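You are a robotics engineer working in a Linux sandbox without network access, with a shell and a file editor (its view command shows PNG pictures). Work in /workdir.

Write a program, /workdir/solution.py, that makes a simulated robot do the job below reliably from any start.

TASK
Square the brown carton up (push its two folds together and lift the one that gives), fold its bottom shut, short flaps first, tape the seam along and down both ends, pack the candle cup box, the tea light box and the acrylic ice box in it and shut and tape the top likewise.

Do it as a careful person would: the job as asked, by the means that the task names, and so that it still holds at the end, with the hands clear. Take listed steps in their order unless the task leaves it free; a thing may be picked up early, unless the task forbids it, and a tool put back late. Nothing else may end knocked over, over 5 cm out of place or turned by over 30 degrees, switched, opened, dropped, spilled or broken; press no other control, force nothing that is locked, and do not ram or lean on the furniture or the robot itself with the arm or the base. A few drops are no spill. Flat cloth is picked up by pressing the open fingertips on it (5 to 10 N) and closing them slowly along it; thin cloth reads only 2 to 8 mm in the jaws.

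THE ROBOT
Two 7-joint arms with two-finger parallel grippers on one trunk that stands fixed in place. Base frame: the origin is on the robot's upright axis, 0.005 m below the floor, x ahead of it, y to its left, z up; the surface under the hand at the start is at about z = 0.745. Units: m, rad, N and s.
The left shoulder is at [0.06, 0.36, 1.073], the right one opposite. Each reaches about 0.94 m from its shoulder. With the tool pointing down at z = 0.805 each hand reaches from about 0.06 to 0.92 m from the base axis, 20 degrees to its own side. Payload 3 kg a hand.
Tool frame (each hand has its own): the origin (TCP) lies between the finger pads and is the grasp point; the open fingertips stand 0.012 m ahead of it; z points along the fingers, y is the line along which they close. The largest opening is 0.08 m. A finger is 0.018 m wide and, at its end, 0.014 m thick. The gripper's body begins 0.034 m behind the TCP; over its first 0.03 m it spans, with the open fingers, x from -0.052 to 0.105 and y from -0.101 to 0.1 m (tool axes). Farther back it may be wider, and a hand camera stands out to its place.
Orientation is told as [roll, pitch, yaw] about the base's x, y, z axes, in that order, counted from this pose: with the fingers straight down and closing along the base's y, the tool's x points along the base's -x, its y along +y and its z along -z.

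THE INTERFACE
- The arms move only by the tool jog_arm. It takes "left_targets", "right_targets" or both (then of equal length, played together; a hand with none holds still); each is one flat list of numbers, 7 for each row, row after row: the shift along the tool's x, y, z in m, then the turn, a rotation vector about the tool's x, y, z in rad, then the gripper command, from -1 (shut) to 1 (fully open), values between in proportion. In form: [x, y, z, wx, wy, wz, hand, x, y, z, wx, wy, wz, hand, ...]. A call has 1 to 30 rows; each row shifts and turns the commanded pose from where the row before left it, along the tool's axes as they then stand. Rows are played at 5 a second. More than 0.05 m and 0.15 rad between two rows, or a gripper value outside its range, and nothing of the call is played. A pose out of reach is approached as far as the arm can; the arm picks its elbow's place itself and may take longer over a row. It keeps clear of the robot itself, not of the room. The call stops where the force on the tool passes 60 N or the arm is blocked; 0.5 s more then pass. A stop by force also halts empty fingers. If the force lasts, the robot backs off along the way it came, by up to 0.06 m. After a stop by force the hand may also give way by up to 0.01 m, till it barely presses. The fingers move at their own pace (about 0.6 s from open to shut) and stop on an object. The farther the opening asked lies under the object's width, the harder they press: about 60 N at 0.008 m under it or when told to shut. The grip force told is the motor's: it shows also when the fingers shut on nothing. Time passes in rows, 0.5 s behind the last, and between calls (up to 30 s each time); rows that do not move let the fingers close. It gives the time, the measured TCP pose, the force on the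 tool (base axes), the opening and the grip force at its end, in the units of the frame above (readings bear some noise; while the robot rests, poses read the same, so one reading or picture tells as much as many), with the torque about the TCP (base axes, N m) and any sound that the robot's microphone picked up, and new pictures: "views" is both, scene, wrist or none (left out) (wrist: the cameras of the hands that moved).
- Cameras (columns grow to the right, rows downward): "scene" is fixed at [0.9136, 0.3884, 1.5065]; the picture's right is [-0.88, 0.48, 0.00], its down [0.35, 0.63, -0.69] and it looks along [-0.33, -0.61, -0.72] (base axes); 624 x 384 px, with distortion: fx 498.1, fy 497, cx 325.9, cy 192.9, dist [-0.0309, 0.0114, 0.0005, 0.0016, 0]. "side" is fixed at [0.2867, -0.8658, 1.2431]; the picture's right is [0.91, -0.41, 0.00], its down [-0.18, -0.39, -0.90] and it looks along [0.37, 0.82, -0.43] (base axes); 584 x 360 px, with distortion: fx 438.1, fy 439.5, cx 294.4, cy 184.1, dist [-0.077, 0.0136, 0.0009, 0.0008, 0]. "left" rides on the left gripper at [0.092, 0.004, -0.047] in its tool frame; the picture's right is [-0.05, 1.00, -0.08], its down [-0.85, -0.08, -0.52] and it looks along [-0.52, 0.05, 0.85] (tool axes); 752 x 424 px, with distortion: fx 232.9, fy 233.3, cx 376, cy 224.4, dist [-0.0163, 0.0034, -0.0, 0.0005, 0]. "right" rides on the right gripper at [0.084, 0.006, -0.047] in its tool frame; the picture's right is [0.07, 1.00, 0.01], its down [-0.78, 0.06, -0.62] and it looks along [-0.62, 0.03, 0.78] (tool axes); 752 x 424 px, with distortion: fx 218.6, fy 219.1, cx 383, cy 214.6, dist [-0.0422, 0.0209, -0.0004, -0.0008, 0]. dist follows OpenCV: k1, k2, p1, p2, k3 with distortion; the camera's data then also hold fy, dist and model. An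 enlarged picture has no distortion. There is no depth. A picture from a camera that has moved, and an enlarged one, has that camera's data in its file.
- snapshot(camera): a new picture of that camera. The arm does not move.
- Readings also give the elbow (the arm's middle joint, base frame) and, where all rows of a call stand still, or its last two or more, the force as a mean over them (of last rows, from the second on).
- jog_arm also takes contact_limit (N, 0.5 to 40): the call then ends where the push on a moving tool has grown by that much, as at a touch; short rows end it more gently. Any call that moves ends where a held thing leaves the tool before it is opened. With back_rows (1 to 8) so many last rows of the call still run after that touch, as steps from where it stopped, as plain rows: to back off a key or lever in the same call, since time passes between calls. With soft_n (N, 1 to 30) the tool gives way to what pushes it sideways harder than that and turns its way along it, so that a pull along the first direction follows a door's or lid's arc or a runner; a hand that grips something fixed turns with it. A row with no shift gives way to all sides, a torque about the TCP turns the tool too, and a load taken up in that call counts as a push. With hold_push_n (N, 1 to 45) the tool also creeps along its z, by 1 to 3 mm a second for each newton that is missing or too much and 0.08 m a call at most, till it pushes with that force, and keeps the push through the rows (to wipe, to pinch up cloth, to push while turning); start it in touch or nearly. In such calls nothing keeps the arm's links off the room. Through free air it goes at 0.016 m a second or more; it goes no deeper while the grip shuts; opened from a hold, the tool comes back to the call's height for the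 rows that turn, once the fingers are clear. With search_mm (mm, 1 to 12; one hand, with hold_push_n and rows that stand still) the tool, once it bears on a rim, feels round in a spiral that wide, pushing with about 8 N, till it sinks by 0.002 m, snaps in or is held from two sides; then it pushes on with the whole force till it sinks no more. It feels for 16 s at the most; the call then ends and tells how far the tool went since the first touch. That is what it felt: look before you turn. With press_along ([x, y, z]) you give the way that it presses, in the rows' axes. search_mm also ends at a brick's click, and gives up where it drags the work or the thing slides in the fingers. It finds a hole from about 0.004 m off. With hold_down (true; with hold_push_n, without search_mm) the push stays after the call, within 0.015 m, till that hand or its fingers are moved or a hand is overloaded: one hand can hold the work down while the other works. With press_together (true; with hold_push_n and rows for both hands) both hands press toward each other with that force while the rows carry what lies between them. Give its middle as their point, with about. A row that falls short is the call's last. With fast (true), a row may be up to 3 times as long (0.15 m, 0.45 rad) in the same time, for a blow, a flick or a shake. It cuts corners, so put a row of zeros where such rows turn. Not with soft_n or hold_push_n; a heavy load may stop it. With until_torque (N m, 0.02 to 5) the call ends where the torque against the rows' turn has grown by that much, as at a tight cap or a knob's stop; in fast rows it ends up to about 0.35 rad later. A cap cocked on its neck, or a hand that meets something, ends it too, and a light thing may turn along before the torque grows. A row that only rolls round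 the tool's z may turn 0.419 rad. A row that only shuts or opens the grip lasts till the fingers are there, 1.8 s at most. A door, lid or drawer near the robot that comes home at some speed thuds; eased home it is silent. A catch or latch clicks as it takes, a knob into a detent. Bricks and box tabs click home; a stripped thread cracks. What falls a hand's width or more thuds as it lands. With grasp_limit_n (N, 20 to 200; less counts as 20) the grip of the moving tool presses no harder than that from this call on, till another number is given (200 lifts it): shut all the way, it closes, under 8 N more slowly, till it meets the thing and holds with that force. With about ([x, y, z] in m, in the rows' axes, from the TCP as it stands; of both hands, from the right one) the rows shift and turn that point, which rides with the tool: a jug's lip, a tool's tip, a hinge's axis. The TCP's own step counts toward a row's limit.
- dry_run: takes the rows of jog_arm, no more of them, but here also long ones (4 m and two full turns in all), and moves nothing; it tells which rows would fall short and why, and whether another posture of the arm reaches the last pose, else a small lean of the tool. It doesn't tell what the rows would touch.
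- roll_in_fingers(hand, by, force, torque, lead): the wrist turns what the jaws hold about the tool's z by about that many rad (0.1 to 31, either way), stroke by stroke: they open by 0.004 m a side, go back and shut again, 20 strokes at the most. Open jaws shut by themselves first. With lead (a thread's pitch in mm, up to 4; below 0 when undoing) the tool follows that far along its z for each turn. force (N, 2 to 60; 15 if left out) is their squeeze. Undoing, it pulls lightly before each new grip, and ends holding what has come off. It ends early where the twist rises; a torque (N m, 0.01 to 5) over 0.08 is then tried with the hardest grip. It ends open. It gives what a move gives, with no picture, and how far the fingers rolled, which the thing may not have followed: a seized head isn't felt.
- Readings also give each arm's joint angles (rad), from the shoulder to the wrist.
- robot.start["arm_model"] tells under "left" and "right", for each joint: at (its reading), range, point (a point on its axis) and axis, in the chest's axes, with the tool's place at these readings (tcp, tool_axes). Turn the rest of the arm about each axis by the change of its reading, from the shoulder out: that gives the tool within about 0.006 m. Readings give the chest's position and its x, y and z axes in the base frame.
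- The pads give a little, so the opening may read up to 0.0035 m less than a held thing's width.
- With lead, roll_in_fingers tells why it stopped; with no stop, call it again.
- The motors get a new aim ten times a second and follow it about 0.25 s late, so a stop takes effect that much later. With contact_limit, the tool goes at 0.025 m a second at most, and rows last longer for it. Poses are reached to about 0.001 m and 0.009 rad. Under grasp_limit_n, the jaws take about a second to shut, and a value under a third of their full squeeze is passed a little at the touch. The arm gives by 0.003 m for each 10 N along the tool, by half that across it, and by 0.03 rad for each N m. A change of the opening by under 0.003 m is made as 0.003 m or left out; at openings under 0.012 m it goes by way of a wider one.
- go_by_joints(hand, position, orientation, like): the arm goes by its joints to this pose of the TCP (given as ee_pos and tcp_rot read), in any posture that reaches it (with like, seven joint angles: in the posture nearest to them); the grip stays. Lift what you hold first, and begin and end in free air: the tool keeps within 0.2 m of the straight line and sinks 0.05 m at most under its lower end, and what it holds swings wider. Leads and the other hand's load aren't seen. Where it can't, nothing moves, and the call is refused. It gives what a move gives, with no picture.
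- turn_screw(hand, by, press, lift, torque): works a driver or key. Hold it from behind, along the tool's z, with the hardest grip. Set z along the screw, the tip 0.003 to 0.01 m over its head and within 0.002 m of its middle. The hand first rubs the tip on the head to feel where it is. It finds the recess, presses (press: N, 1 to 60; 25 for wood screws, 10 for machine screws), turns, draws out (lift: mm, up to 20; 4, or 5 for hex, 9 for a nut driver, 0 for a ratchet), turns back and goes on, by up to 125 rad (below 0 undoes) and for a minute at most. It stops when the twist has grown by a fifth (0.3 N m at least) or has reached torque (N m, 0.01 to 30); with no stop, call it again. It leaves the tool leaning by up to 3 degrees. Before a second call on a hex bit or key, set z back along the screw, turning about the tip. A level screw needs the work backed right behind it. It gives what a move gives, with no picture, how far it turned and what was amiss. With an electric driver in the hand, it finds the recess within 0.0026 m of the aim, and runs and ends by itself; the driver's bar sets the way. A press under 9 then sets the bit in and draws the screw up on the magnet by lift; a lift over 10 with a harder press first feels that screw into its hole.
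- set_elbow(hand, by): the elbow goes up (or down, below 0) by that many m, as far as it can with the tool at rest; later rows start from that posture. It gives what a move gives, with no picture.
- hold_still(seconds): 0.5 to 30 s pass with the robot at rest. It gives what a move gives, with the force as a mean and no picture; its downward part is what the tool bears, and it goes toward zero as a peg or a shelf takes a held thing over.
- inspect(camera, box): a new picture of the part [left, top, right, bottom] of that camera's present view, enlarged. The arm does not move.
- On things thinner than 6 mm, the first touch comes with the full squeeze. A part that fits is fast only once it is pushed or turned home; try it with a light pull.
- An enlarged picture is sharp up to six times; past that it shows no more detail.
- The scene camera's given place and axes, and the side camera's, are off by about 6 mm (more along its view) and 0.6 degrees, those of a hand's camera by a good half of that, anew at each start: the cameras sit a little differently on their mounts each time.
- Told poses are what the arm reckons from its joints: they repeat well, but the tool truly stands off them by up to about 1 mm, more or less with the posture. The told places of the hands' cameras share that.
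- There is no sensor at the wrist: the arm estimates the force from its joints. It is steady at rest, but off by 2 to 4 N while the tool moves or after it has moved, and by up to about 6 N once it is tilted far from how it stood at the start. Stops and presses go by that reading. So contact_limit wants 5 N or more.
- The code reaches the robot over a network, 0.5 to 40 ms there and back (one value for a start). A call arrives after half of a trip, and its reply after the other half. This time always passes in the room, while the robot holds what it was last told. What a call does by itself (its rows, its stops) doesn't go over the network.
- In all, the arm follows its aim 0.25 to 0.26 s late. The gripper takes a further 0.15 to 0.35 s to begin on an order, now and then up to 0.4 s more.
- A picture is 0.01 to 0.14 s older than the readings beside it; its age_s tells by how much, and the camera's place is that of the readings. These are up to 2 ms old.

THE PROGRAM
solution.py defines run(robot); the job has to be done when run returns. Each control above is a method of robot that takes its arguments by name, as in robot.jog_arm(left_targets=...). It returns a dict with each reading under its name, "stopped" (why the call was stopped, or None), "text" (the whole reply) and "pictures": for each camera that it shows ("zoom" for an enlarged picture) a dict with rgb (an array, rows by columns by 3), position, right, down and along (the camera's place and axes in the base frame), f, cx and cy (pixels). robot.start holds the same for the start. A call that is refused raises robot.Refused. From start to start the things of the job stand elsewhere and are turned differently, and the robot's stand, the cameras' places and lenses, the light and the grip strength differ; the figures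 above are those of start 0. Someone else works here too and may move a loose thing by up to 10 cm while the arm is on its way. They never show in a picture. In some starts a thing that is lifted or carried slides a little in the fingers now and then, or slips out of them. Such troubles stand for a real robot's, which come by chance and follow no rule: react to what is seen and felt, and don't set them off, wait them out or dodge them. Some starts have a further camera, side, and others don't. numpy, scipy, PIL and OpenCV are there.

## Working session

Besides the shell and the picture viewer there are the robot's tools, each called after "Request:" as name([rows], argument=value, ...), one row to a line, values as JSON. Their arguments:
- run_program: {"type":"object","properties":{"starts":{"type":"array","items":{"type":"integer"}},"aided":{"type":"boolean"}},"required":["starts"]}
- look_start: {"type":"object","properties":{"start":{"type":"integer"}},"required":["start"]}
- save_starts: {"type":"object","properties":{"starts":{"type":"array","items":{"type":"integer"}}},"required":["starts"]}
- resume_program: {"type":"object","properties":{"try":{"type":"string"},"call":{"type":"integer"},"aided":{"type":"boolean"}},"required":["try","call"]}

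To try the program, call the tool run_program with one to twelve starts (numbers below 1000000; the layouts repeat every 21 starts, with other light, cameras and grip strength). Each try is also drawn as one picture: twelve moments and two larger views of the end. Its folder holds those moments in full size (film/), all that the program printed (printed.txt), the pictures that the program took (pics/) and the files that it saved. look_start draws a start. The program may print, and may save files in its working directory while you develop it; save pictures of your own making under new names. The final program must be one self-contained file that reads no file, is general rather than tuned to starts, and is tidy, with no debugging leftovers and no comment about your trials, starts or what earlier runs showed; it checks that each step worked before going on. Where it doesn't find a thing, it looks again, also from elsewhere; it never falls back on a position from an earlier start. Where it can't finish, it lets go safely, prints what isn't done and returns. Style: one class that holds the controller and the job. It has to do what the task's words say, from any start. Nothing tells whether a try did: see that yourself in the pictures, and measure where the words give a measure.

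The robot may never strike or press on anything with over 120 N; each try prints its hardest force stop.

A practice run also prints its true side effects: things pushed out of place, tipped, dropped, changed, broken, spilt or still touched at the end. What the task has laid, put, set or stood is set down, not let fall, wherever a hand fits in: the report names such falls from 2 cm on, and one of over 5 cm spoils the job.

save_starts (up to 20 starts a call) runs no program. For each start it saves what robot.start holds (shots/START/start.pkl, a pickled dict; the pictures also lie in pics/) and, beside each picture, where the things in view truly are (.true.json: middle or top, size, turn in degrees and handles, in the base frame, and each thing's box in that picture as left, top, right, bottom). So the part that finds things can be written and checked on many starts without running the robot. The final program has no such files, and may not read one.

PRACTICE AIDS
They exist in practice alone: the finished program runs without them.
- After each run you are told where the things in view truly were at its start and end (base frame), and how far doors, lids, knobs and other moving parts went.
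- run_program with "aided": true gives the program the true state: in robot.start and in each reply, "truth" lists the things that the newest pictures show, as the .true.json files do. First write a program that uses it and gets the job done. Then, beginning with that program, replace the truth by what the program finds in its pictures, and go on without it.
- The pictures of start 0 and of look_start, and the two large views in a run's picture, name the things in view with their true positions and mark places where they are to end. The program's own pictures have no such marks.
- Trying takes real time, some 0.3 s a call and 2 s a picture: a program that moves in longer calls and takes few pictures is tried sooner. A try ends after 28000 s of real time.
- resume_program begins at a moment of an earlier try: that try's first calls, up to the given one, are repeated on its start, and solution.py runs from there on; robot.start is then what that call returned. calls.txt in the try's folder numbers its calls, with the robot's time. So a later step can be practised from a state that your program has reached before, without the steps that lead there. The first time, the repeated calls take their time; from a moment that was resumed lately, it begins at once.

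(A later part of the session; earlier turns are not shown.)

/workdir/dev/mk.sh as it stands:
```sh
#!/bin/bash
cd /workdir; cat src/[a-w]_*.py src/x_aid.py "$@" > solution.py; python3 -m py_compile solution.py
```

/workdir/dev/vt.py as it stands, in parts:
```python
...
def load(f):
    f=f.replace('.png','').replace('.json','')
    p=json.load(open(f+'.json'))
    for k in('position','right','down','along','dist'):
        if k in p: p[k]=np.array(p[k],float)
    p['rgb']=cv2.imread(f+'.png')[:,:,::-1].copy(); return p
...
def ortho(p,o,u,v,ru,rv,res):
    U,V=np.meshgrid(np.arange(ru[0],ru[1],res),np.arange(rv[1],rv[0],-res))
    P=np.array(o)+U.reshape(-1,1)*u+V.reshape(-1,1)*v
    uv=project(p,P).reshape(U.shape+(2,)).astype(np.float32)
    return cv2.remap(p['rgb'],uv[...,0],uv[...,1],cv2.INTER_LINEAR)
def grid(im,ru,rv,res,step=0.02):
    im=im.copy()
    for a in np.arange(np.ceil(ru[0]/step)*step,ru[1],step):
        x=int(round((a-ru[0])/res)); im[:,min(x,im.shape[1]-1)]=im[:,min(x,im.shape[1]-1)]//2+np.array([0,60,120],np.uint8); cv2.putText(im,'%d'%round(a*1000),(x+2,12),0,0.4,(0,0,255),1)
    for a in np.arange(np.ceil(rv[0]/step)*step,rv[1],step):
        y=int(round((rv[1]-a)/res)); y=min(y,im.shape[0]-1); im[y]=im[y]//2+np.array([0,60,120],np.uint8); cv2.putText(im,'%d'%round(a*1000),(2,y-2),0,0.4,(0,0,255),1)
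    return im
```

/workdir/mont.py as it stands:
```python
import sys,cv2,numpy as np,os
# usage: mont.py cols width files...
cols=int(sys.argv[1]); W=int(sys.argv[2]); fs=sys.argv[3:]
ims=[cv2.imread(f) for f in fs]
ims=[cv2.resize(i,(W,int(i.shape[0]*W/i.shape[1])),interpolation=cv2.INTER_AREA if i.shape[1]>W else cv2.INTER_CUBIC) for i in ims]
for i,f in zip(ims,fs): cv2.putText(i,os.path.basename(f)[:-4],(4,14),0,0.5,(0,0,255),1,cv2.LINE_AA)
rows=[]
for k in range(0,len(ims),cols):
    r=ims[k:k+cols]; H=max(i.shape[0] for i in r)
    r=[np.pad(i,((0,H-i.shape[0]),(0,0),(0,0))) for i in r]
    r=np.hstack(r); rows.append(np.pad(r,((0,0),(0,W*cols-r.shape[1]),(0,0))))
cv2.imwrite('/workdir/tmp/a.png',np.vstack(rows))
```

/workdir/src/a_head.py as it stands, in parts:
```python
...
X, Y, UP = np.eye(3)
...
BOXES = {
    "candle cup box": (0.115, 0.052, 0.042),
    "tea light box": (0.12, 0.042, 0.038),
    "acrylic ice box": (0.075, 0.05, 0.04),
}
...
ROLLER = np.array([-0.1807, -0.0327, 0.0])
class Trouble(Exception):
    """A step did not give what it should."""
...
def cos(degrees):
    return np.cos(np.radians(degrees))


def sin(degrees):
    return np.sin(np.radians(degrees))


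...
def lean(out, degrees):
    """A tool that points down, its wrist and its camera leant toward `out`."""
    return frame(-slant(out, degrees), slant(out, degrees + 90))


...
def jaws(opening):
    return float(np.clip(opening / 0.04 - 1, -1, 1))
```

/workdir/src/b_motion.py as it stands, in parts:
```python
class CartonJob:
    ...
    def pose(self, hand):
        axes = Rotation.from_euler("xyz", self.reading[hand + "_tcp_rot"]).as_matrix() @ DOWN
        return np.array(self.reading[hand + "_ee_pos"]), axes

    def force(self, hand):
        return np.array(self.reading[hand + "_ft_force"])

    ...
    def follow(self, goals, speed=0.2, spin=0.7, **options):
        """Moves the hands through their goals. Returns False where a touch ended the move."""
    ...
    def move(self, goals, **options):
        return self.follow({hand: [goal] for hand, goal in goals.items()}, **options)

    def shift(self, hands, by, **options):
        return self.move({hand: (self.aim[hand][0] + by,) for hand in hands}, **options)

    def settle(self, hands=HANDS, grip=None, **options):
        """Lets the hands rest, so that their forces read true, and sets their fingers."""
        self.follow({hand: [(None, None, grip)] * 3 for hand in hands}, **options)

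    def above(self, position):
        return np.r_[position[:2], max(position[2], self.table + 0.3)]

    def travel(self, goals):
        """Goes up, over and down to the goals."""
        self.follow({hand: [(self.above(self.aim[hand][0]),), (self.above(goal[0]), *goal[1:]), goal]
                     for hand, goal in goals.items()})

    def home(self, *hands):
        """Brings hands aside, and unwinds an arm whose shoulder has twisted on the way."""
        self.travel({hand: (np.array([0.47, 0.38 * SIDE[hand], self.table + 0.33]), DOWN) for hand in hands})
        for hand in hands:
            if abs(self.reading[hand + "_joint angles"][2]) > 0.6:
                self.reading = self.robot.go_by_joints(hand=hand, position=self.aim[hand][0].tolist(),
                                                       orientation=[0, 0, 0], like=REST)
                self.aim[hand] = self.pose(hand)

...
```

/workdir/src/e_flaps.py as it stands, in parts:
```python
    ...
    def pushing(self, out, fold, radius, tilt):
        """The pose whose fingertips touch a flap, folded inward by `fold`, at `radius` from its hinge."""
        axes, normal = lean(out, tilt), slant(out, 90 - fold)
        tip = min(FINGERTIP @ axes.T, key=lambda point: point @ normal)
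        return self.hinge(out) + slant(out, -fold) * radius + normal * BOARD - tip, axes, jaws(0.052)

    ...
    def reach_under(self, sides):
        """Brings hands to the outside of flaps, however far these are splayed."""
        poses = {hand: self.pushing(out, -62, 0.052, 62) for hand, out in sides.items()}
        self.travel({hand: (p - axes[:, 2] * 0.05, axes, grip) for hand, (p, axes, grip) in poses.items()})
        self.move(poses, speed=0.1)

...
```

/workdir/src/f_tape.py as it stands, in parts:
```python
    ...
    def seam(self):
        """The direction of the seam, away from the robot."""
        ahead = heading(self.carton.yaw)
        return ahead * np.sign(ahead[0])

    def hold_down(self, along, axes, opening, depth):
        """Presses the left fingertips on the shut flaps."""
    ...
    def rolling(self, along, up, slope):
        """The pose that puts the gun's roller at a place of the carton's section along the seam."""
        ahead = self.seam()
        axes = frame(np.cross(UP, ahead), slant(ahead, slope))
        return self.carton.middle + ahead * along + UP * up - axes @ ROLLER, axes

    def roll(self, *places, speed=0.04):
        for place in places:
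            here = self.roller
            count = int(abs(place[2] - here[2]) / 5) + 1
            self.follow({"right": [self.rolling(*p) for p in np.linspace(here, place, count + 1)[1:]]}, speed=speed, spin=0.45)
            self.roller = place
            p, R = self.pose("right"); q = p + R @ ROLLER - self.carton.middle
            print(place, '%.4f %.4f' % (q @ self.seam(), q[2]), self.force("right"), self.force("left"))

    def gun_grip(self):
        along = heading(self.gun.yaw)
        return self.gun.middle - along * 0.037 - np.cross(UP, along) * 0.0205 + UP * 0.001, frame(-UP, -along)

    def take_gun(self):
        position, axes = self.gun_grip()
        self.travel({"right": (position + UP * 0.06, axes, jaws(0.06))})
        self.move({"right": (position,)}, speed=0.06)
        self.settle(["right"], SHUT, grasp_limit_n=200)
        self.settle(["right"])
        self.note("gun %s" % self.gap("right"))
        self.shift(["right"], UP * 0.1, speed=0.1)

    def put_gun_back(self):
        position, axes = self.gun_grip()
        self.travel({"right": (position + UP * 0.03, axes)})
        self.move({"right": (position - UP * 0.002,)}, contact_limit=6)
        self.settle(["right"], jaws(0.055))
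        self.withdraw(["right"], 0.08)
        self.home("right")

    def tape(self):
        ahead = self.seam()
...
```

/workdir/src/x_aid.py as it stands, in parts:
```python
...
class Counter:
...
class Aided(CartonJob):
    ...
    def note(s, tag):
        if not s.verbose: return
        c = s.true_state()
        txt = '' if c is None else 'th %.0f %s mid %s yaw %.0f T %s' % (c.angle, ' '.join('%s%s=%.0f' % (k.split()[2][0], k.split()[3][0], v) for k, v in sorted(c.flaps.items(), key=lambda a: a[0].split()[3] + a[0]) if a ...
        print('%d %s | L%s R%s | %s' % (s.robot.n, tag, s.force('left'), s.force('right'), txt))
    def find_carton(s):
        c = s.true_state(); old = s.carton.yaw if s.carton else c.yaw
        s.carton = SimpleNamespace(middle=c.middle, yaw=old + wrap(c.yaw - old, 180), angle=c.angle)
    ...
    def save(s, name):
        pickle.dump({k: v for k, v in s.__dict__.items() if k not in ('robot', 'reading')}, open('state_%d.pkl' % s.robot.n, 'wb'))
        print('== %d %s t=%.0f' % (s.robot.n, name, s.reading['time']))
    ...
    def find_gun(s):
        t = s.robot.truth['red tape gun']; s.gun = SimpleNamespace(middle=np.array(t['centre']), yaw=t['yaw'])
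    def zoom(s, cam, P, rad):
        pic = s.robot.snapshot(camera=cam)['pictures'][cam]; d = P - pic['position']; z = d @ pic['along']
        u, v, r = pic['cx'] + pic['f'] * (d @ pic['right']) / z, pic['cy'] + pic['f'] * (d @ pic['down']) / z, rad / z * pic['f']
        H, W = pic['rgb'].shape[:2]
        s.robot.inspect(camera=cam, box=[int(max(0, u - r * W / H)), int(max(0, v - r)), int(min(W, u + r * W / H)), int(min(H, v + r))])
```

Request:
resume_program(try="047_start0", call=480, aided=true)

```text
start 0: the program ran to its end; ended at 680 s after 114 calls; force stops 0; side effects: none; picture: runs/048_start0/film.png
truly, at the start (base frame, m): brown carton middle [0.578, -0.151, 0.747], turned -114.0 degrees; candle cup box middle [0.765, 0.006, 0.766], turned -137.0 degrees; brown carton inside top [0.537, -0.133, 0.816], turned -114.0 degrees; tea light box middle [0.529, 0.085, 0.764], turned 107.0 degrees; acrylic ice box middle [0.431, 0.057, 0.765], turned -87.0 degrees; brown carton back top flap middle [0.601, -0.309, 0.755], turned to 0.0 degrees (shut 90.0, open 0.0); brown carton right top flap middle [0.587, -0.333, 0.749], turned to -0.0 degrees (shut 90.0, open 0.0); brown carton back wall middle [0.523, -0.275, 0.755], turned to 178.0 degrees (shut 90.0, open 0.0); brown carton right wall middle [0.512, -0.3, 0.749], turned to 2.0 degrees (shut 90.0, open 0.0); red tape gun middle [0.661, -0.464, 0.774], turned 61.0 degrees; brown carton front top flap middle [0.655, -0.185, 0.747], turned to 0.0 degrees (shut 90.0, open 0.0); brown carton left top flap middle [0.663, -0.158, 0.753], turned to 0.0 degrees (shut 90.0, open 0.0); brown carton back bottom flap middle [0.445, -0.241, 0.755], turned to 0.0 degrees (shut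 90.0, open 0.0); brown carton left wall middle [0.589, -0.126, 0.753], turned to 2.0 degrees (shut 90.0, open 0.0); brown carton right bottom flap middle [0.438, -0.267, 0.749], turned to -0.0 degrees (shut 90.0, open 0.0); brown carton front bottom flap middle [0.5, -0.117, 0.747], turned to 0.0 degrees (shut 90.0, open 0.0)
truly, at the end (base frame, m): brown carton middle [0.579, -0.079, 0.797], turned 4.0 degrees; candle cup box middle [0.628, -0.147, 0.773], turned 96.0 degrees; tea light box middle [0.516, -0.15, 0.771], turned -85.0 degrees; acrylic ice box middle [0.567, -0.152, 0.776], turned 97.0 degrees; brown carton back top flap middle [0.594, -0.183, 0.848], turned to 89.9 degrees (shut 90.0, open 0.0); brown carton left top flap middle [0.525, -0.151, 0.844], turned to 89.7 degrees (shut 90.0, open 0.0); brown carton back wall middle [0.596, -0.217, 0.797], turned to 92.9 degrees (shut 90.0, open 0.0); brown carton left wall middle [0.491, -0.156, 0.797], turned to 87.1 degrees (shut 90.0, open 0.0); brown carton front top flap middle [0.582, -0.114, 0.848], turned to 89.9 degrees (shut 90.0, open 0.0); red tape gun middle [0.666, -0.469, 0.774], turned 61.0 degrees; brown carton right top flap middle [0.65, -0.145, 0.844], turned to 89.7 degrees (shut 90.0, open 0.0); brown carton left bottom flap middle [0.525, -0.151, 0.75], turned to 89.7 degrees (shut 90.0, open 0.0); brown carton back bottom flap middle [0.594, -0.183, 0.747], turned to 90.0 degrees (shut 90.0, open 0.0); brown carton right wall middle [0.684, -0.141, 0.797], turned to 87.1 degrees (shut 90.0, open 0.0)
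truly, parts that move: brown carton back top flap turns from 90 (shut) to 0 (open) degrees: 0 at the start, -59.8 to 90.3 on the way, 89.9 at the end; brown carton right top flap turns from 90 (shut) to 0 (open) degrees: -0 at the start, -82.5 to 129.1 on the way, 89.7 at the end; brown carton back wall turns from 90 (shut) to 0 (open) degrees: 178 at the start, 92.8 to 178 on the way, 92.9 at the end; brown carton right wall turns from 90 (shut) to 0 (open) degrees: 2 at the start, 2 to 87.2 on the way, 87.1 at the end; brown carton front top flap turns from 90 (shut) to 0 (open) degrees: 0 at the start, -58.4 to 90.5 on the way, 89.9 at the end; brown carton left top flap turns from 90 (shut) to 0 (open) degrees: 0 at the start, -60.5 to 122.7 on the way, 89.7 at the end; brown carton back bottom flap turns from 90 (shut) to 0 (open) degrees: 0 at the start, 0 to 90.2 on the way, 90 at the end; brown carton left wall turns from 90 (shut) to 0 (open) degrees: 2 at the start, 2 to 87.2 on the way, 87.1 at the end
=90 lb=90 rb=90 bt=90 ft=90 lt=90 rt=90 mid [ 0.574 -0.133  0.797] yaw 1 T [0. 0. 1.]
532 longs | L[ 0.  -0.1  1.1] R[-0.7  0.7  1.3] | th 87 bb=90 lb=90 rb=90 bt=36 ft=47 lt=88 rt=88 mid [ 0.573 -0.133  0.797] yaw 1 T [ 0. -0.  1.]
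== 534 longs t=578
540 gun 0.0221 | L[ 0.1 -0.2  2.7] R[-1.4  0.7  0.3] | th 87 bb=90 lb=90 rb=90 bt=36 lt=88 rt=88 mid [ 0.573 -0.133  0.797] yaw 1 T [0. 0. 1.]
548 holding | L[ 3.1 -2.9 18.6] R[-1.   0.6 -2.7] | th 87 bb=90 fb=90 lb=90 rb=90 bt=90 ft=88 lt=90 rt=90 mid [ 0.572 -0.151  0.797] yaw 9 T [-0.  0.  1.]
(0.115, 0.007, 10) 0.1134 0.0068 [ 1.6  0.3 -3.9] [ 2.8 -2.6 18.5]
  [551] ['heard: rip']
(0.104, 0.007, 10) 0.1085 0.0059 [ 5.9  1.2 -2.9] [-0.5 -2.2 18.7]
  [552] ['heard: rip']
(0.104, 0.048, 10) 0.1080 0.0479 [ 5.1  1.2 -2.3] [-0.5 -1.6 19.1]
  [553] ['heard: rip']
(0.104, 0.066, 10) 0.1023 0.0658 [ 1.   0.  -3.4] [ 0.  -1.7 18.6]
(0.091, 0.069, 10) 0.0898 0.0688 [ 1.3  0.5 -3.8] [ 0.7 -2.  17.7]
(0.089, 0.0635, 10) 0.0875 0.0638 [ 0.7  0.7 -3.6] [-0.2 -1.7 18.6]
(-0.005, 0.0635, 10) -0.0065 0.0638 [-0.5  0.2 -3.8] [-0.1 -1.4 18.4]
  [559] ['heard: snap']
(-0.088, 0.062, -45) -0.0891 0.0634 [ 0.3 -0.4  0. ] [-0.9 -0.2  0.9]
566 holding | L[-3.7  3.6 13.5] R[ 0.9 -0.9 -0.3] | th 87 bb=90 fb=90 lb=90 rb=90 bt=90 ft=90 lt=90 rt=90 mid [ 0.571 -0.15   0.797] yaw 8 T [ 0. -0.  1.]
(-0.097, 0.061, -52) -0.0970 0.0632 [ 0.8 -0.1  2.2] [-3.4  3.8 13.5]
(-0.117, 0.064, -62) -0.1185 0.0643 [ 0.4  1.  -3.4] [-1.6  2.6 12.4]
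(-0.117, 0.041, -65) -0.1186 0.0415 [ 0.4 -0.1 -2.3] [-1.9  1.6 12.7]
(-0.106, 0.041, -65) -0.1133 0.0411 [-13.1  -1.8   6. ] [ 8.9  0.  10. ]
(-0.106, 0.005, -65) -0.1056 0.0224 [-17.9  -1.9  18.4] [ 8.2  2.1 10.6]
(-0.107, 0.005, -50) -0.1084 0.0053 [ 0.6  0.6 -4.9] [ 1.7  2.9 11.9]
(-0.107, 0.005, -42) -0.1084 0.0052 [ 0.4 -0.5 -3.8] [ 2.1  2.7 11.5]
(-0.107, 0.005, -36) -0.1088 0.0045 [ 0.4  0.4 -4.2] [ 2.2  2.3 11.5]
(-0.107, 0.005, -30) -0.1085 0.0047 [ 0.6 -0.8 -4.1] [ 2.4  2.5 11. ]
(-0.107, 0.005, -24) -0.1082 0.0043 [ 0.1 -1.1 -4.1] [ 1.8  2.7 11.7]
(-0.13, 0.01, -24) -0.1310 0.0098 [ 0.   0.1 -3.6] [ 2.3  2.7 11.3]
(-0.13, 0.15, -10) -0.1297 0.1494 [ 1.1  0.7 -5. ] [-1.5  0.5  2. ]
  [585] ["stopped in row 1 (right hand): the force on the tool changed by as much as was asked; the commanded pose now lies on the row's line, as far along as the tool go"]
590 taped | L[0.6 0.4 0.8] R[-0.6  0.3  0.3] | th 87 bb=90 fb=90 lb=90 bt=90 ft=90 lt=90 rt=90 mid [ 0.588 -0.148  0.797] yaw 4 T [-0.  0.  1.]
```

```bash
cd /workdir && head -12 runs/048_start0/printed.txt | cut -c1-220; ls runs/048_start0/pics | tail -5; python3 mont.py 2 600 $(ls runs/048_start0/pics/*zoom*.png)
```

```text
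489 shorts pushed | L[-0.5 -0.7  0.2] R[-1.2  0.2  0.6] | th 87 bb=90 fb=90 lb=90 bt=-54 ft=-56 lt=47 rt=48 mid [ 0.561 -0.125  0.797] yaw 83 T [ 0. -0.  1.]
493 overbent | L[0.2 1.1 1. ] R[0.1 0.1 9.2] | th 87 bb=90 fb=90 lb=90 rb=90 bt=-54 ft=-58 lt=112 rt=129 mid [ 0.56  -0.136  0.797] yaw 85 T [0. 0. 1.]
497 shorts | L[0.1 0.4 2.2] R[0.1 0.  1. ] | th 87 bb=90 fb=90 lb=90 bt=-54 ft=-58 lt=56 rt=65 mid [ 0.559 -0.134  0.797] yaw 84 T [-0. -0.  1.]
== 499 shorts t=508
507 turned | L[-2.2  0.8 10.7] R[-1.1  0.7  0. ] | th 87 bb=90 fb=90 lb=90 rb=90 bt=-54 ft=-14 lt=56 rt=65 mid [ 0.573 -0.134  0.797] yaw 1 T [-0. -0.  1.]
== 513 turned t=536
520 left long | L[ 2.8 -0.6 12.6] R[-0.9 -1.8  3.9] | th 87 bb=90 fb=90 lb=90 rb=90 bt=-60 ft=90 lt=96 rt=95 mid [ 0.574 -0.135  0.797] yaw 1 T [-0. -0.  1.]
526 right long | L[ 1.4  3.  12.5] R[-1.2 -3.2 13.9] | th 87 bb=90 fb=90 lb=90 rb=90 bt=90 ft=90 lt=90 rt=90 mid [ 0.574 -0.133  0.797] yaw 1 T [0. 0. 1.]
532 longs | L[ 0.  -0.1  1.1] R[-0.7  0.7  1.3] | th 87 bb=90 lb=90 rb=90 bt=36 ft=47 lt=88 rt=88 mid [ 0.573 -0.133  0.797] yaw 1 T [ 0. -0.  1.]
== 534 longs t=578
540 gun 0.0221 | L[ 0.1 -0.2  2.7] R[-1.4  0.7  0.3] | th 87 bb=90 lb=90 rb=90 bt=36 lt=88 rt=88 mid [ 0.573 -0.133  0.797] yaw 1 T [0. 0. 1.]
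548 holding | L[ 3.1 -2.9 18.6] R[-1.   0.6 -2.7] | th 87 bb=90 fb=90 lb=90 rb=90 bt=90 ft=88 lt=90 rt=90 mid [ 0.572 -0.151  0.797] yaw 9 T [-0.  0.  1.]
658_zoom.png
659_side.json
659_side.png
660_zoom.json
660_zoom.png
```

View /workdir/tmp/a.png

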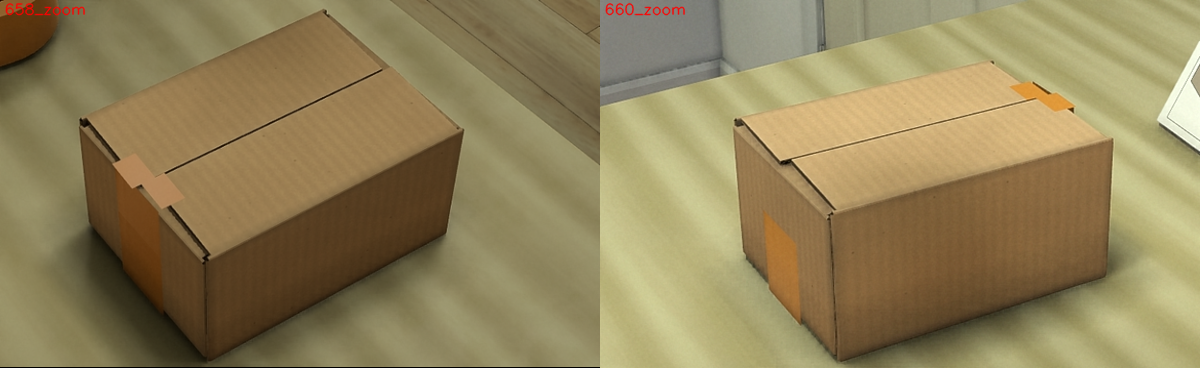

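```bash
cd /workdir && cat > dev/t1.py <<'E'

def run(robot):
    j=Aided(Counter(robot,480)); j.table=0.7433; j.find_carton(); j.place=np.array([0.57,-0.13])
    sides = j.sides(long=False)
    P=lambda *st:{hand: [j.pushing(out, *s) for s in st] for hand, out in sides.items()}
    j.reach_under(sides)
    j.follow(P((-30, 0.052, 48), (0, 0.05, 44), (30, 0.04, 50), (60, 0.024, 57), (90, 0.02, 57)),speed=0.04); j.settle(); j.note('90')
    for t in (0,5,10,30,30):
        j.follow(P((105, 0.019, 57),(122, 0.018, 55)),speed=0.04); j.settle()
        if t: j.robot.hold_still(seconds=t)
        j.note('held %d'%t)
        j.follow(P((90, 0.02, 57), (50, 0.022, 57),(35,0.024,57)),speed=0.04); j.settle(); j.note('   free')
        j.follow(P((60, 0.024, 57), (90, 0.02, 57)),speed=0.04)
    j.follow(P((50, 0.022, 57),(35,0.024,57)),speed=0.04); j.robot.hold_still(seconds=30); j.note('later')
    j.robot.snapshot(camera='scene'); print([(n,j.robot.truth[n]['centre']) for n in BOXES])
E
dev/mk.sh dev/t1.py
```

```text
(no output)
```

Request:
resume_program(try="047_start0", call=480, aided=true)

```text
start 0: the program ran to its end; ended at 629 s after 62 calls; force stops 0; side effects: none; picture: runs/049_start0/film.png
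truly, at the start (base frame, m): brown carton middle [0.578, -0.151, 0.747], turned -114.0 degrees; candle cup box middle [0.765, 0.006, 0.766], turned -137.0 degrees; brown carton inside top [0.537, -0.133, 0.816], turned -114.0 degrees; tea light box middle [0.529, 0.085, 0.764], turned 107.0 degrees; acrylic ice box middle [0.431, 0.057, 0.765], turned -87.0 degrees; brown carton back top flap middle [0.601, -0.309, 0.755], turned to 0.0 degrees (shut 90.0, open 0.0); brown carton right top flap middle [0.587, -0.333, 0.749], turned to -0.0 degrees (shut 90.0, open 0.0); brown carton back wall middle [0.523, -0.275, 0.755], turned to 178.0 degrees (shut 90.0, open 0.0); brown carton right wall middle [0.512, -0.3, 0.749], turned to 2.0 degrees (shut 90.0, open 0.0); red tape gun middle [0.661, -0.464, 0.774], turned 61.0 degrees; brown carton front top flap middle [0.655, -0.185, 0.747], turned to 0.0 degrees (shut 90.0, open 0.0); brown carton left top flap middle [0.663, -0.158, 0.753], turned to 0.0 degrees (shut 90.0, open 0.0); brown carton back bottom flap middle [0.445, -0.241, 0.755], turned to 0.0 degrees (shut 90.0, open 0.0); brown carton left wall middle [0.589, -0.126, 0.753], turned to 2.0 degrees (shut 90.0, open 0.0); brown carton right bottom flap middle [0.438, -0.267, 0.749], turned to -0.0 degrees (shut 90.0, open 0.0); brown carton front bottom flap middle [0.5, -0.117, 0.747], turned to 0.0 degrees (shut 90.0, open 0.0)
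truly, at the end (base frame, m): brown carton middle [0.497, -0.12, 0.797], turned 84.0 degrees; candle cup box middle [0.576, -0.087, 0.773], turned 173.0 degrees; tea light box middle [0.552, -0.195, 0.771], turned -7.0 degrees; acrylic ice box middle [0.564, -0.149, 0.777], turned 174.0 degrees; brown carton left top flap middle [0.558, -0.19, 0.858], turned to 66.5 degrees (shut 90.0, open 0.0); brown carton right top flap middle [0.575, -0.061, 0.857], turned to 68.2 degrees (shut 90.0, open 0.0); brown carton right wall middle [0.577, -0.029, 0.797], turned to 87.2 degrees (shut 90.0, open 0.0); brown carton left wall middle [0.556, -0.221, 0.797], turned to 87.2 degrees (shut 90.0, open 0.0); brown carton front top flap middle [0.469, -0.117, 0.867], turned to -56.3 degrees (shut 90.0, open 0.0); brown carton back top flap middle [0.663, -0.132, 0.868], turned to -53.9 degrees (shut 90.0, open 0.0); brown carton back wall middle [0.635, -0.129, 0.797], turned to 92.8 degrees (shut 90.0, open 0.0); red tape gun middle [0.663, -0.467, 0.774], turned 61.0 degrees; leaflet middle [0.941, -0.243, 0.878], turned -88.0 degrees
truly, parts that move: brown carton back top flap turns from 90 (shut) to 0 (open) degrees: 0 at the start, -53.9 to 0 on the way, -53.9 at the end; brown carton right top flap turns from 90 (shut) to 0 (open) degrees: -0 at the start, -41.8 to 114.4 on the way, 68.2 at the end; brown carton back wall turns from 90 (shut) to 0 (open) degrees: 178 at the start, 92.8 to 178 on the way, 92.8 at the end; brown carton right wall turns from 90 (shut) to 0 (open) degrees: 2 at the start, 2 to 87.2 on the way, 87.2 at the end; brown carton front top flap turns from 90 (shut) to 0 (open) degrees: 0 at the start, -56.3 to 0 on the way, -56.3 at the end; brown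 carton left top flap turns from 90 (shut) to 0 (open) degrees: 0 at the start, -50.9 to 112.1 on the way, 66.5 at the end; brown carton back bottom flap turns from 90 (shut) to 0 (open) degrees: 0 at the start, 0 to 0 on the way, 0 at the end; brown carton left wall turns from 90 (shut) to 0 (open) degrees: 2 at the start, 2 to 87.2 on the way, 87.2 at the end
488 90 | L[0.8 0.7 7.7] R[1.  0.3 7.6] | th 87 lb=90 bt=-54 ft=-56 lt=85 rt=86 mid [ 0.565 -0.125  0.797] yaw 84 T [-0. -0.  1.]
492 held 0 | L[ 0.2 -2.3  6.7] R[0.4 2.5 7.4] | th 87 lb=90 bt=-54 ft=-56 lt=108 rt=111 mid [ 0.566 -0.125  0.797] yaw 84 T [-0. -0.  1.]
496    free | L[ 0.6 -2.   0.9] R[0.4 0.9 1.5] | th 87 bt=-54 ft=-56 lt=57 rt=58 mid [ 0.565 -0.125  0.797] yaw 84 T [0. 0. 1.]
502 held 5 | L[ 0.5 -2.6  6.5] R[0.1 2.6 6.8] | th 87 fb=90 lb=90 bt=-54 ft=-56 lt=110 rt=112 mid [ 0.566 -0.125  0.797] yaw 83 T [-0. -0.  1.]
506    free | L[-0.6  0.7 -0.7] R[-0.2  1.   1.6] | th 87 bt=-54 ft=-56 lt=65 rt=66 mid [ 0.566 -0.125  0.798] yaw 83 T [-0. -0.  1.]
512 held 10 | L[-0.4 -1.3  5.6] R[0.6 3.1 5.8] | th 87 fb=90 lb=90 bt=-54 ft=-56 lt=111 rt=113 mid [ 0.566 -0.125  0.797] yaw 83 T [-0. -0.  1.]
516    free | L[-0.1 -1.8 -0.8] R[0.2 2.4 0.7] | th 87 bt=-54 ft=-56 lt=66 rt=68 mid [ 0.566 -0.125  0.797] yaw 83 T [ 0. -0.  1.]
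522 held 30 | L[-0.8 -2.5  6.1] R[0.2 3.5 5.5] | th 87 fb=90 lb=90 bt=-54 ft=-56 lt=111 rt=114 mid [ 0.566 -0.125  0.797] yaw 84 T [-0. -0.  1.]
526    free | L[1.3 0.  0.5] R[-1.1  2.   1.5] | th 87 bt=-54 ft=-56 lt=66 rt=68 mid [ 0.566 -0.125  0.797] yaw 84 T [ 0. -0.  1.]
532 held 30 | L[ 1.  -3.3  4. ] R[0.3 2.9 6.1] | th 87 fb=90 lb=90 bt=-54 ft=-56 lt=112 rt=114 mid [ 0.566 -0.125  0.797] yaw 84 T [-0. -0.  1.]
536    free | L[-0.3  0.   0.7] R[0.  2.1 1.4] | th 87 bt=-54 ft=-56 lt=66 rt=68 mid [ 0.566 -0.125  0.797] yaw 84 T [-0.  0.  1.]
541 later | L[ 0.7  0.5 -0.2] R[0.3 1.  0.7] | th 87 bt=-54 ft=-56 lt=66 rt=68 mid [ 0.566 -0.125  0.797] yaw 84 T [ 0. -0.  1.]
[('candle cup box', [0.576, -0.087, 0.773]), ('tea light box', [0.552, -0.195, 0.771]), ('acrylic ice box', [0.564, -0.149, 0.777])]
```

```bash
cd /workdir && cat > tmp/g.py <<'E'
import sys,json,glob; sys.path.insert(0,'dev')
from vt import *
best=[]
for k in range(21):
    for c in('right','scene'):
        f='shots/%d/pics/000_%s'%(k,c); p=load(f)
        for t in json.load(open(f+'.true.json'))['things']:
            if t['name']=='red tape gun':
                d=np.array(t['centre'])-p['position']; best.append((np.hypot(*d[:2])/abs(d[2]),f,t))
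best.sort(key=lambda a:a[0]); ims=[]
for s,f,t in best[:2]:
    print(s,f,t); p=load(f); a=np.radians(t['yaw']); u=np.array([np.cos(a),np.sin(a),0]); n=np.array([-u[1],u[0],0])
    o=np.array(t['centre'])-0.037*u-0.0205*n+[0,0,0.024]
    ru,rv=(-0.1,0.22),(-0.08,0.1)
    ims.append(grid(ortho(p,o,u,n,ru,rv,0.0005)[:,:,::-1].copy(),ru,rv,0.0005))
cv2.imwrite('tmp/a.png',np.hstack(ims))
E
python3 tmp/g.py
```

```text
0.5290929873507584 shots/14/pics/000_right {'name': 'red tape gun', 'centre': [0.474, -0.435, 0.772], 'size': [0.307, 0.125, 0.058], 'yaw': 13.0, 'tilt': 0, 'foot_top_z': [0.743, 0.801], 'handles': [[0.387, -0.474, 0.772]], 'box': [57, -53, 258, 222]}
0.5290934805112341 shots/13/pics/000_right {'name': 'red tape gun', 'centre': [0.541, -0.353, 0.77], 'size': [0.307, 0.125, 0.058], 'yaw': 57.0, 'tilt': 0, 'foot_top_z': [0.741, 0.799], 'handles': [[0.505, -0.441, 0.77]], 'box': [186, 117, 405, 258]}
```

View /workdir/tmp/a.png

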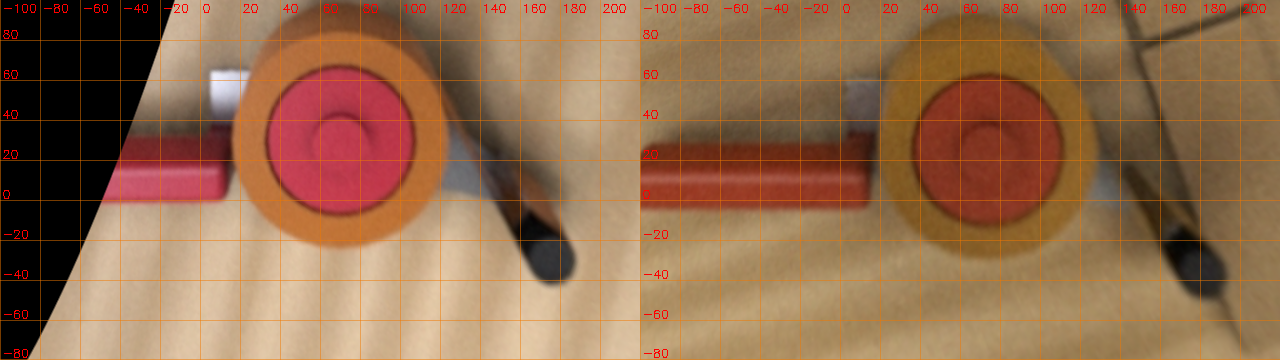

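```bash
cd /workdir && python3 - <<'E'
p='src/b_motion.py'; s=open(p).read()
old=s[s.index("    def travel("):s.index("    def home(")]
s=s.replace(old,'''    def travel(self, goals):
        """Goes up, over and down to goals in free air. What the hands then lack is made up in the next move."""
        self.follow({hand: [(self.above(self.aim[hand][0]),), (self.above(goal[0]), *goal[1:]), goal, goal]
                     for hand, goal in goals.items()})
        self.aim.update({hand: self.pose(hand) for hand in goals})

''')
open(p,'w').write(s)
p='src/f_tape.py'; s=open(p).read()
a=s.index("    def roll(self"); b=s.index("    def gun_grip")
s=s[:a]+'''    def roll(self, *places, speed=0.04):
        way = []
        for place in places:
            count = int(abs(place[2] - self.roller[2]) / 5) + 1
            way += [self.rolling(*step) for step in np.linspace(self.roller, place, count + 1)[1:]]
            self.roller = np.array(place)
        self.follow({"right": way + way[-1:] * 2}, speed=speed, spin=0.45)
        print(np.round(places[-1], 4), self.roller_place(), self.force("right"), self.force("left"))

    def roller_place(self):
        position, axes = self.pose("right")
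        offset = position + axes @ ROLLER - self.carton.middle
        return np.array([offset @ self.seam(), offset[2]])

    def give(self, normal, slope):
        """How far the roller yields to 1 N from a surface whose normal is given in the section."""
        lever = np.cross(self.rolling(0, 0, slope)[1] @ ROLLER, self.seam() * normal[0] + UP * normal[1])
        return 0.00015 + 0.03 * lever @ lever

    def feel(self, place, normal, force):
        """Presses the roller on a surface expected at `place`. Returns by how much that stands out farther."""
        direction = self.seam() * normal[0] + UP * normal[1]
        step = np.r_[normal, 0] * self.give(normal, place[2]) * force
        free = self.force("right") @ direction
        for attempt in range(1, 7):
            self.roll(place - step * attempt, speed=0.02)
            if self.force("right") @ direction - free > 0.6 * force:
                return (self.roller_place() - place[:2]) @ normal
        raise Trouble("the roller does not meet the carton")

'''+s[b:]
open(p,'w').write(s)
E
cat > dev/t1.py <<'E'

def run(robot):
    j=Aided(Counter(robot,534)); j.table=0.7433; j.find_carton(); j.find_gun(); self=j
    ahead = self.seam()
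    self.hold_down(-0.07, lean(-ahead, 20), 0.074, 0.007); j.find_carton(); ahead=j.seam(); left = np.cross(UP, ahead)
    self.take_gun()
    self.home("right")
    aside = np.array([0.6, -0.3, self.table + 0.36]), self.rolling(0, 0, -70)[1]
    self.follow({"right": [aside, self.rolling(0.14, 0.12, 10), self.rolling(0.14, 0.007, 10)]}); j.settle(['right']); j.aim['right']=j.pose('right')
    self.roller = 0.14, 0.007, 10
    self.roll((0.118, 0.007, 10))
    far=0.1085+self.feel(np.array([0.1085,0.007,10]),(1,0),5); x=far-5*j.give((1,0),10); print('far',far,x)
    self.roll((x,0.03,10)); self.roll((x,0.048,10)); self.roll((x,0.066,10),(far-0.018,0.069,10))
    top=0.0638+self.feel(np.array([far-0.02,0.0638,10]),(0,1),6); print('top',top)
    Z=lambda a: top-6*j.give((0,1),a)
    self.roll((0.04,Z(10),10)); self.roll((-0.005,Z(10),10))
    self.shift(["left"], UP * 0.06, speed=0.1)
    self.move({"left": (self.aim["left"][0] + left * 0.2 + UP * 0.03, lean(left, 15), jaws(0.028))})
    for xx,a in((-0.025,-5),(-0.045,-18),(-0.065,-32),(-0.085,-45)): self.roll((xx,Z(a),a))
    self.hold_down(0.06, lean(left, 15), 0.028, 0.005)
    j.zoom('side',j.carton.middle+UP*0.05-ahead*0.08,0.1); j.save('near'); print(far,top)
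    self.roll((-0.097, 0.061, -52), (-0.117, 0.064, -62), (-0.117, 0.041, -65), speed=0.025)
    near=-0.1085-self.feel(np.array([-0.1085,0.041,-65]),(-1,0),5); x=near+5*j.give((-1,0),-65); print('near',near,x)
    for z in(0.03,0.022,0.014,0.005): self.roll((x, z, -65))
    j.zoom('side',j.carton.middle+UP*0.03-ahead*0.1,0.07)
    for slope in (-56,-50,-46, -42, -36, -30, -24):
        self.roll((x, 0.005, slope))
        if "snap" in self.reading["text"]:
            break
    j.zoom('side',j.carton.middle+UP*0.03-ahead*0.1,0.07)
    self.roll((-0.13, 0.01, self.roller[2]))
    self.shift(["left"], UP * 0.08, speed=0.1)
    self.home("left")
    self.roll((-0.13, 0.15, -10), speed=0.15)
    j.note('taped'); j.zoom('side',j.carton.middle,0.12)
E
dev/mk.sh dev/t1.py
```

```text
(no output)
```

Request:
resume_program(try="048_start0", call=534, aided=true)

```text
start 0: the program ran to its end; ended at 679 s after 67 calls; force stops 0; side effects: carton taper is still touched; picture: runs/050_start0/film.png
truly, at the start (base frame, m): brown carton middle [0.578, -0.151, 0.747], turned -114.0 degrees; candle cup box middle [0.765, 0.006, 0.766], turned -137.0 degrees; brown carton inside top [0.537, -0.133, 0.816], turned -114.0 degrees; tea light box middle [0.529, 0.085, 0.764], turned 107.0 degrees; acrylic ice box middle [0.431, 0.057, 0.765], turned -87.0 degrees; brown carton back top flap middle [0.601, -0.309, 0.755], turned to 0.0 degrees (shut 90.0, open 0.0); brown carton right top flap middle [0.587, -0.333, 0.749], turned to -0.0 degrees (shut 90.0, open 0.0); brown carton back wall middle [0.523, -0.275, 0.755], turned to 178.0 degrees (shut 90.0, open 0.0); brown carton right wall middle [0.512, -0.3, 0.749], turned to 2.0 degrees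 (shut 90.0, open 0.0); red tape gun middle [0.661, -0.464, 0.774], turned 61.0 degrees; brown carton front top flap middle [0.655, -0.185, 0.747], turned to 0.0 degrees (shut 90.0, open 0.0); brown carton left top flap middle [0.663, -0.158, 0.753], turned to 0.0 degrees (shut 90.0, open 0.0); brown carton back bottom flap middle [0.445, -0.241, 0.755], turned to 0.0 degrees (shut 90.0, open 0.0); brown carton left wall middle [0.589, -0.126, 0.753], turned to 2.0 degrees (shut 90.0, open 0.0); brown carton right bottom flap middle [0.438, -0.267, 0.749], turned to -0.0 degrees (shut 90.0, open 0.0); brown carton front bottom flap middle [0.5, -0.117, 0.747], turned to 0.0 degrees (shut 90.0, open 0.0)
truly, at the end (base frame, m): brown carton middle [0.569, -0.063, 0.797], turned 1.0 degrees; tea light box middle [0.502, -0.131, 0.771], turned -88.0 degrees; acrylic ice box middle [0.552, -0.136, 0.776], turned 94.0 degrees; red tape gun middle [0.468, -0.135, 1.097], turned 1.0 degrees; brown carton left top flap middle [0.511, -0.132, 0.844], turned to 90.0 degrees (shut 90.0, open 0.0); brown carton front top flap middle [0.57, -0.098, 0.848], turned to 90.3 degrees (shut 90.0, open 0.0); brown carton back top flap middle [0.578, -0.167, 0.848], turned to 90.3 degrees (shut 90.0, open 0.0); brown carton left wall middle [0.477, -0.134, 0.797], turned to 87.1 degrees (shut 90.0, open 0.0); brown carton right top flap middle [0.636, -0.133, 0.844], turned to 90.0 degrees (shut 90.0, open 0.0); brown carton back wall middle [0.578, -0.202, 0.797], turned to 92.9 degrees (shut 90.0, open 0.0); brown carton right wall middle [0.671, -0.131, 0.797], turned to 87.1 degrees (shut 90.0, open 0.0); brown carton back bottom flap middle [0.578, -0.167, 0.747], turned to 90.0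 degrees (shut 90.0, open 0.0)
truly, parts that move: brown carton back top flap turns from 90 (shut) to 0 (open) degrees: 0 at the start, -59.8 to 90.3 on the way, 90.3 at the end; brown carton right top flap turns from 90 (shut) to 0 (open) degrees: -0 at the start, -41.8 to 129.1 on the way, 90 at the end; brown carton back wall turns from 90 (shut) to 0 (open) degrees: 178 at the start, 92.8 to 178 on the way, 92.9 at the end; brown carton right wall turns from 90 (shut) to 0 (open) degrees: 2 at the start, 2 to 87.2 on the way, 87.1 at the end; brown carton front top flap turns from 90 (shut) to 0 (open) degrees: 0 at the start, -58.4 to 90.5 on the way, 90.3 at the end; brown carton left top flap turns from 90 (shut) to 0 (open) degrees: 0 at the start, -50.9 to 122.7 on the way, 90 at the end; brown carton back bottom flap turns from 90 (shut) to 0 (open) degrees: 0 at the start, 0 to 90 on the way, 90 at the end; brown carton left wall turns from 90 (shut) to 0 (open) degrees: 2 at the start, 2 to 87.2 on the way, 87.1 at the end
 -0.1 -4.5] [-1.6  1.8 12.9]
  [558] ['heard: rip']
[ 0.106  0.048 10.   ] [0.1104 0.0471] [ 3.3  0.6 -3.2] [-1.6  1.8 12.9]
[ 0.0932  0.069  10.    ] [0.0937 0.0692] [-0.4 -0.2 -3.1] [-1.5  1.7 12.7]
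[ 0.0912  0.0622 10.    ] [0.0907 0.0622] [-0.3 -0.2 -1. ] [-1.5  1.7 12.7]
  [561] ['heard: rip']
[ 0.0912  0.0605 10.    ] [0.0904 0.0618] [0.1 0.1 2. ] [-1.2  1.4 12.4]
top 0.06178244463325844
  [562] ['heard: rip']
[ 0.04    0.0602 10.    ] [0.0381 0.0621] [ 1.4 -0.4  4.2] [-1.   1.4 12.3]
  [563] ['heard: rip']
[-0.005   0.0602 10.    ] [-0.0069  0.0621] [ 1.3 -0.7  4.9] [-1.   1.5 12.2]
  [566] ['heard: rip']
[-0.025   0.0608 -5.    ] [-0.0261  0.0621] [ 0.4 -1.5  4.2] [ 0.3  0.4 -0.3]
  [567] ['heard: rip']
[ -0.045    0.0608 -18.    ] [-0.0445  0.0622] [1.  0.8 5.2] [ 0.7  0.5 -0.4]
  [568] ['heard: rip']
[ -0.065   0.06  -32.   ] [-0.0623  0.0625] [0.9 0.1 4. ] [0.6 0.  0. ]
  [569] ['heard: rip']
[ -0.085    0.0589 -45.    ] [-0.081   0.0627] [1.5 0.1 4.2] [-0.1  0.4  0.2]
  [570] ['heard: rip, rip']
575 holding | L[-3.4  3.5  9.7] R[1.1 0.2 3.6] | th 87 bt=90 ft=90 lt=90 rt=90 mid [ 0.572 -0.133  0.797] yaw 1 T [0. 0. 1.]
== 577 near t=646
0.11119073046028169 0.06178244463325844
  [578] ['heard: rip']
[ -0.117   0.041 -65.   ] [-0.117   0.0399] [ 0.1  0.  -3.2] [-2.3  2.5  9.4]
  [579] ['heard: rip']
[ -0.1061   0.041  -65.    ] [-0.1089  0.0387] [-6.4 -0.2 -3. ] [1.7 0.7 9.1]
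near -0.10886270245886107 -0.10642719482900477
  [580] ['heard: rip']
[ -0.1064   0.03   -65.    ] [-0.1088  0.0277] [-5.4 -0.1 -2.8] [1.8 0.8 9.1]
[ -0.1064   0.022  -65.    ] [-0.1087  0.0203] [-4.8  0.2 -2.9] [1.8 0.9 9.2]
[ -0.1064   0.014  -65.    ] [-0.1086  0.0121] [-5.  -0.1 -1.6] [2.  0.7 9.1]
  [583] ['heard: rip']
[ -0.1064   0.005  -65.    ] [-0.1086  0.0028] [-3.5  0.  -1.5] [2.  0.6 9. ]
[ -0.1064   0.005  -56.    ] [-0.1093  0.0019] [-5.1 -0.5 -3.2] [2.  0.8 9.2]
[ -0.1064   0.005  -50.    ] [-0.1096  0.002 ] [-3.7  0.9 -5.1] [1.9 0.7 9.2]
[ -0.1064   0.005  -46.    ] [-0.1098  0.0018] [-3.1  0.  -5.1] [1.8 0.9 9.2]
[ -0.1064   0.005  -42.    ] [-0.1097  0.0026] [-4.2 -0.2 -3.3] [2.  0.8 9.2]
  [590] ['heard: snap']
[ -0.1064   0.005  -36.    ] [-0.1115  0.0021] [-6.3 -0.1 -2.6] [3.  0.9 9.1]
[ -0.13   0.01 -36.  ] [-0.1289  0.0099] [ 0.3  0.8 -4.3] [1.7 1.5 9.4]
[ -0.13   0.15 -10.  ] [-0.1289  0.1493] [-0.1 -1.2 -3.8] [-0.8  1.3  1.3]
599 taped | L[-0.8  1.3  1.3] R[-0.1 -1.2 -3.8] | th 87 bt=90 ft=90 lt=90 rt=90 mid [ 0.574 -0.133  0.797] yaw 1 T [0. 0. 1.]
```

```bash
cd /workdir; python3 mont.py 2 600 $(ls runs/050_start0/pics/*zoom*.png | tail -4)
```

```text
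(no output)
```

View /workdir/tmp/a.png

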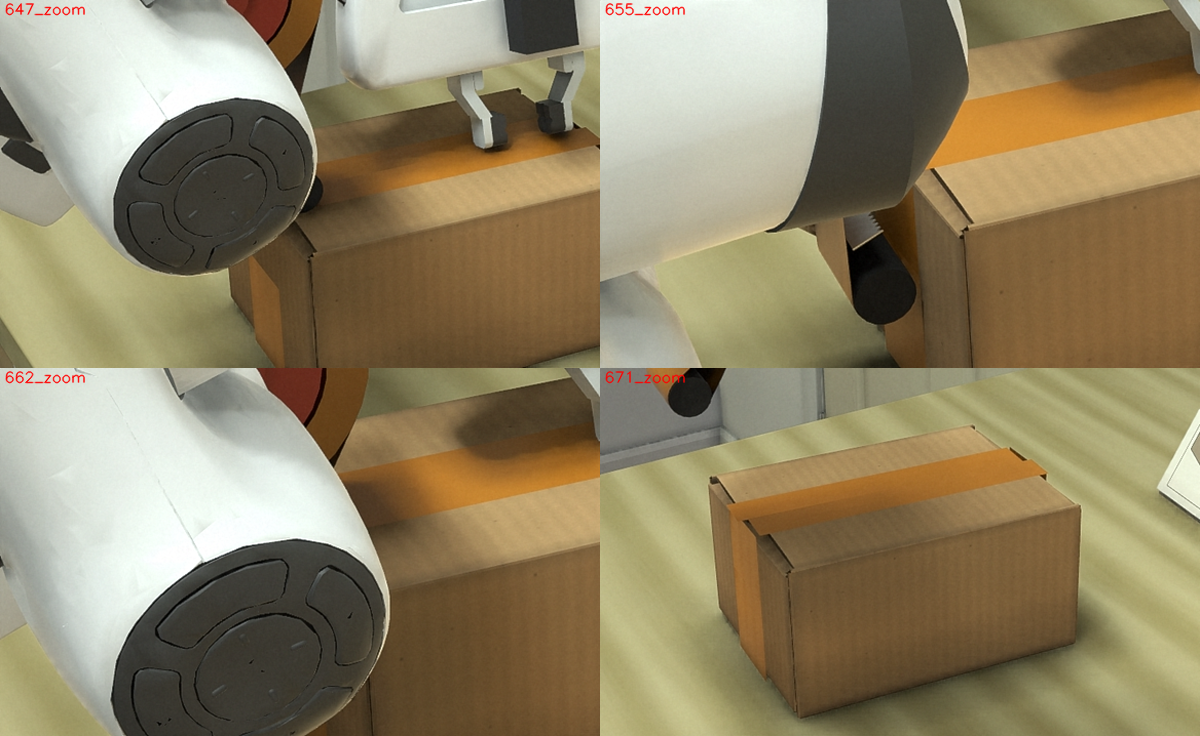

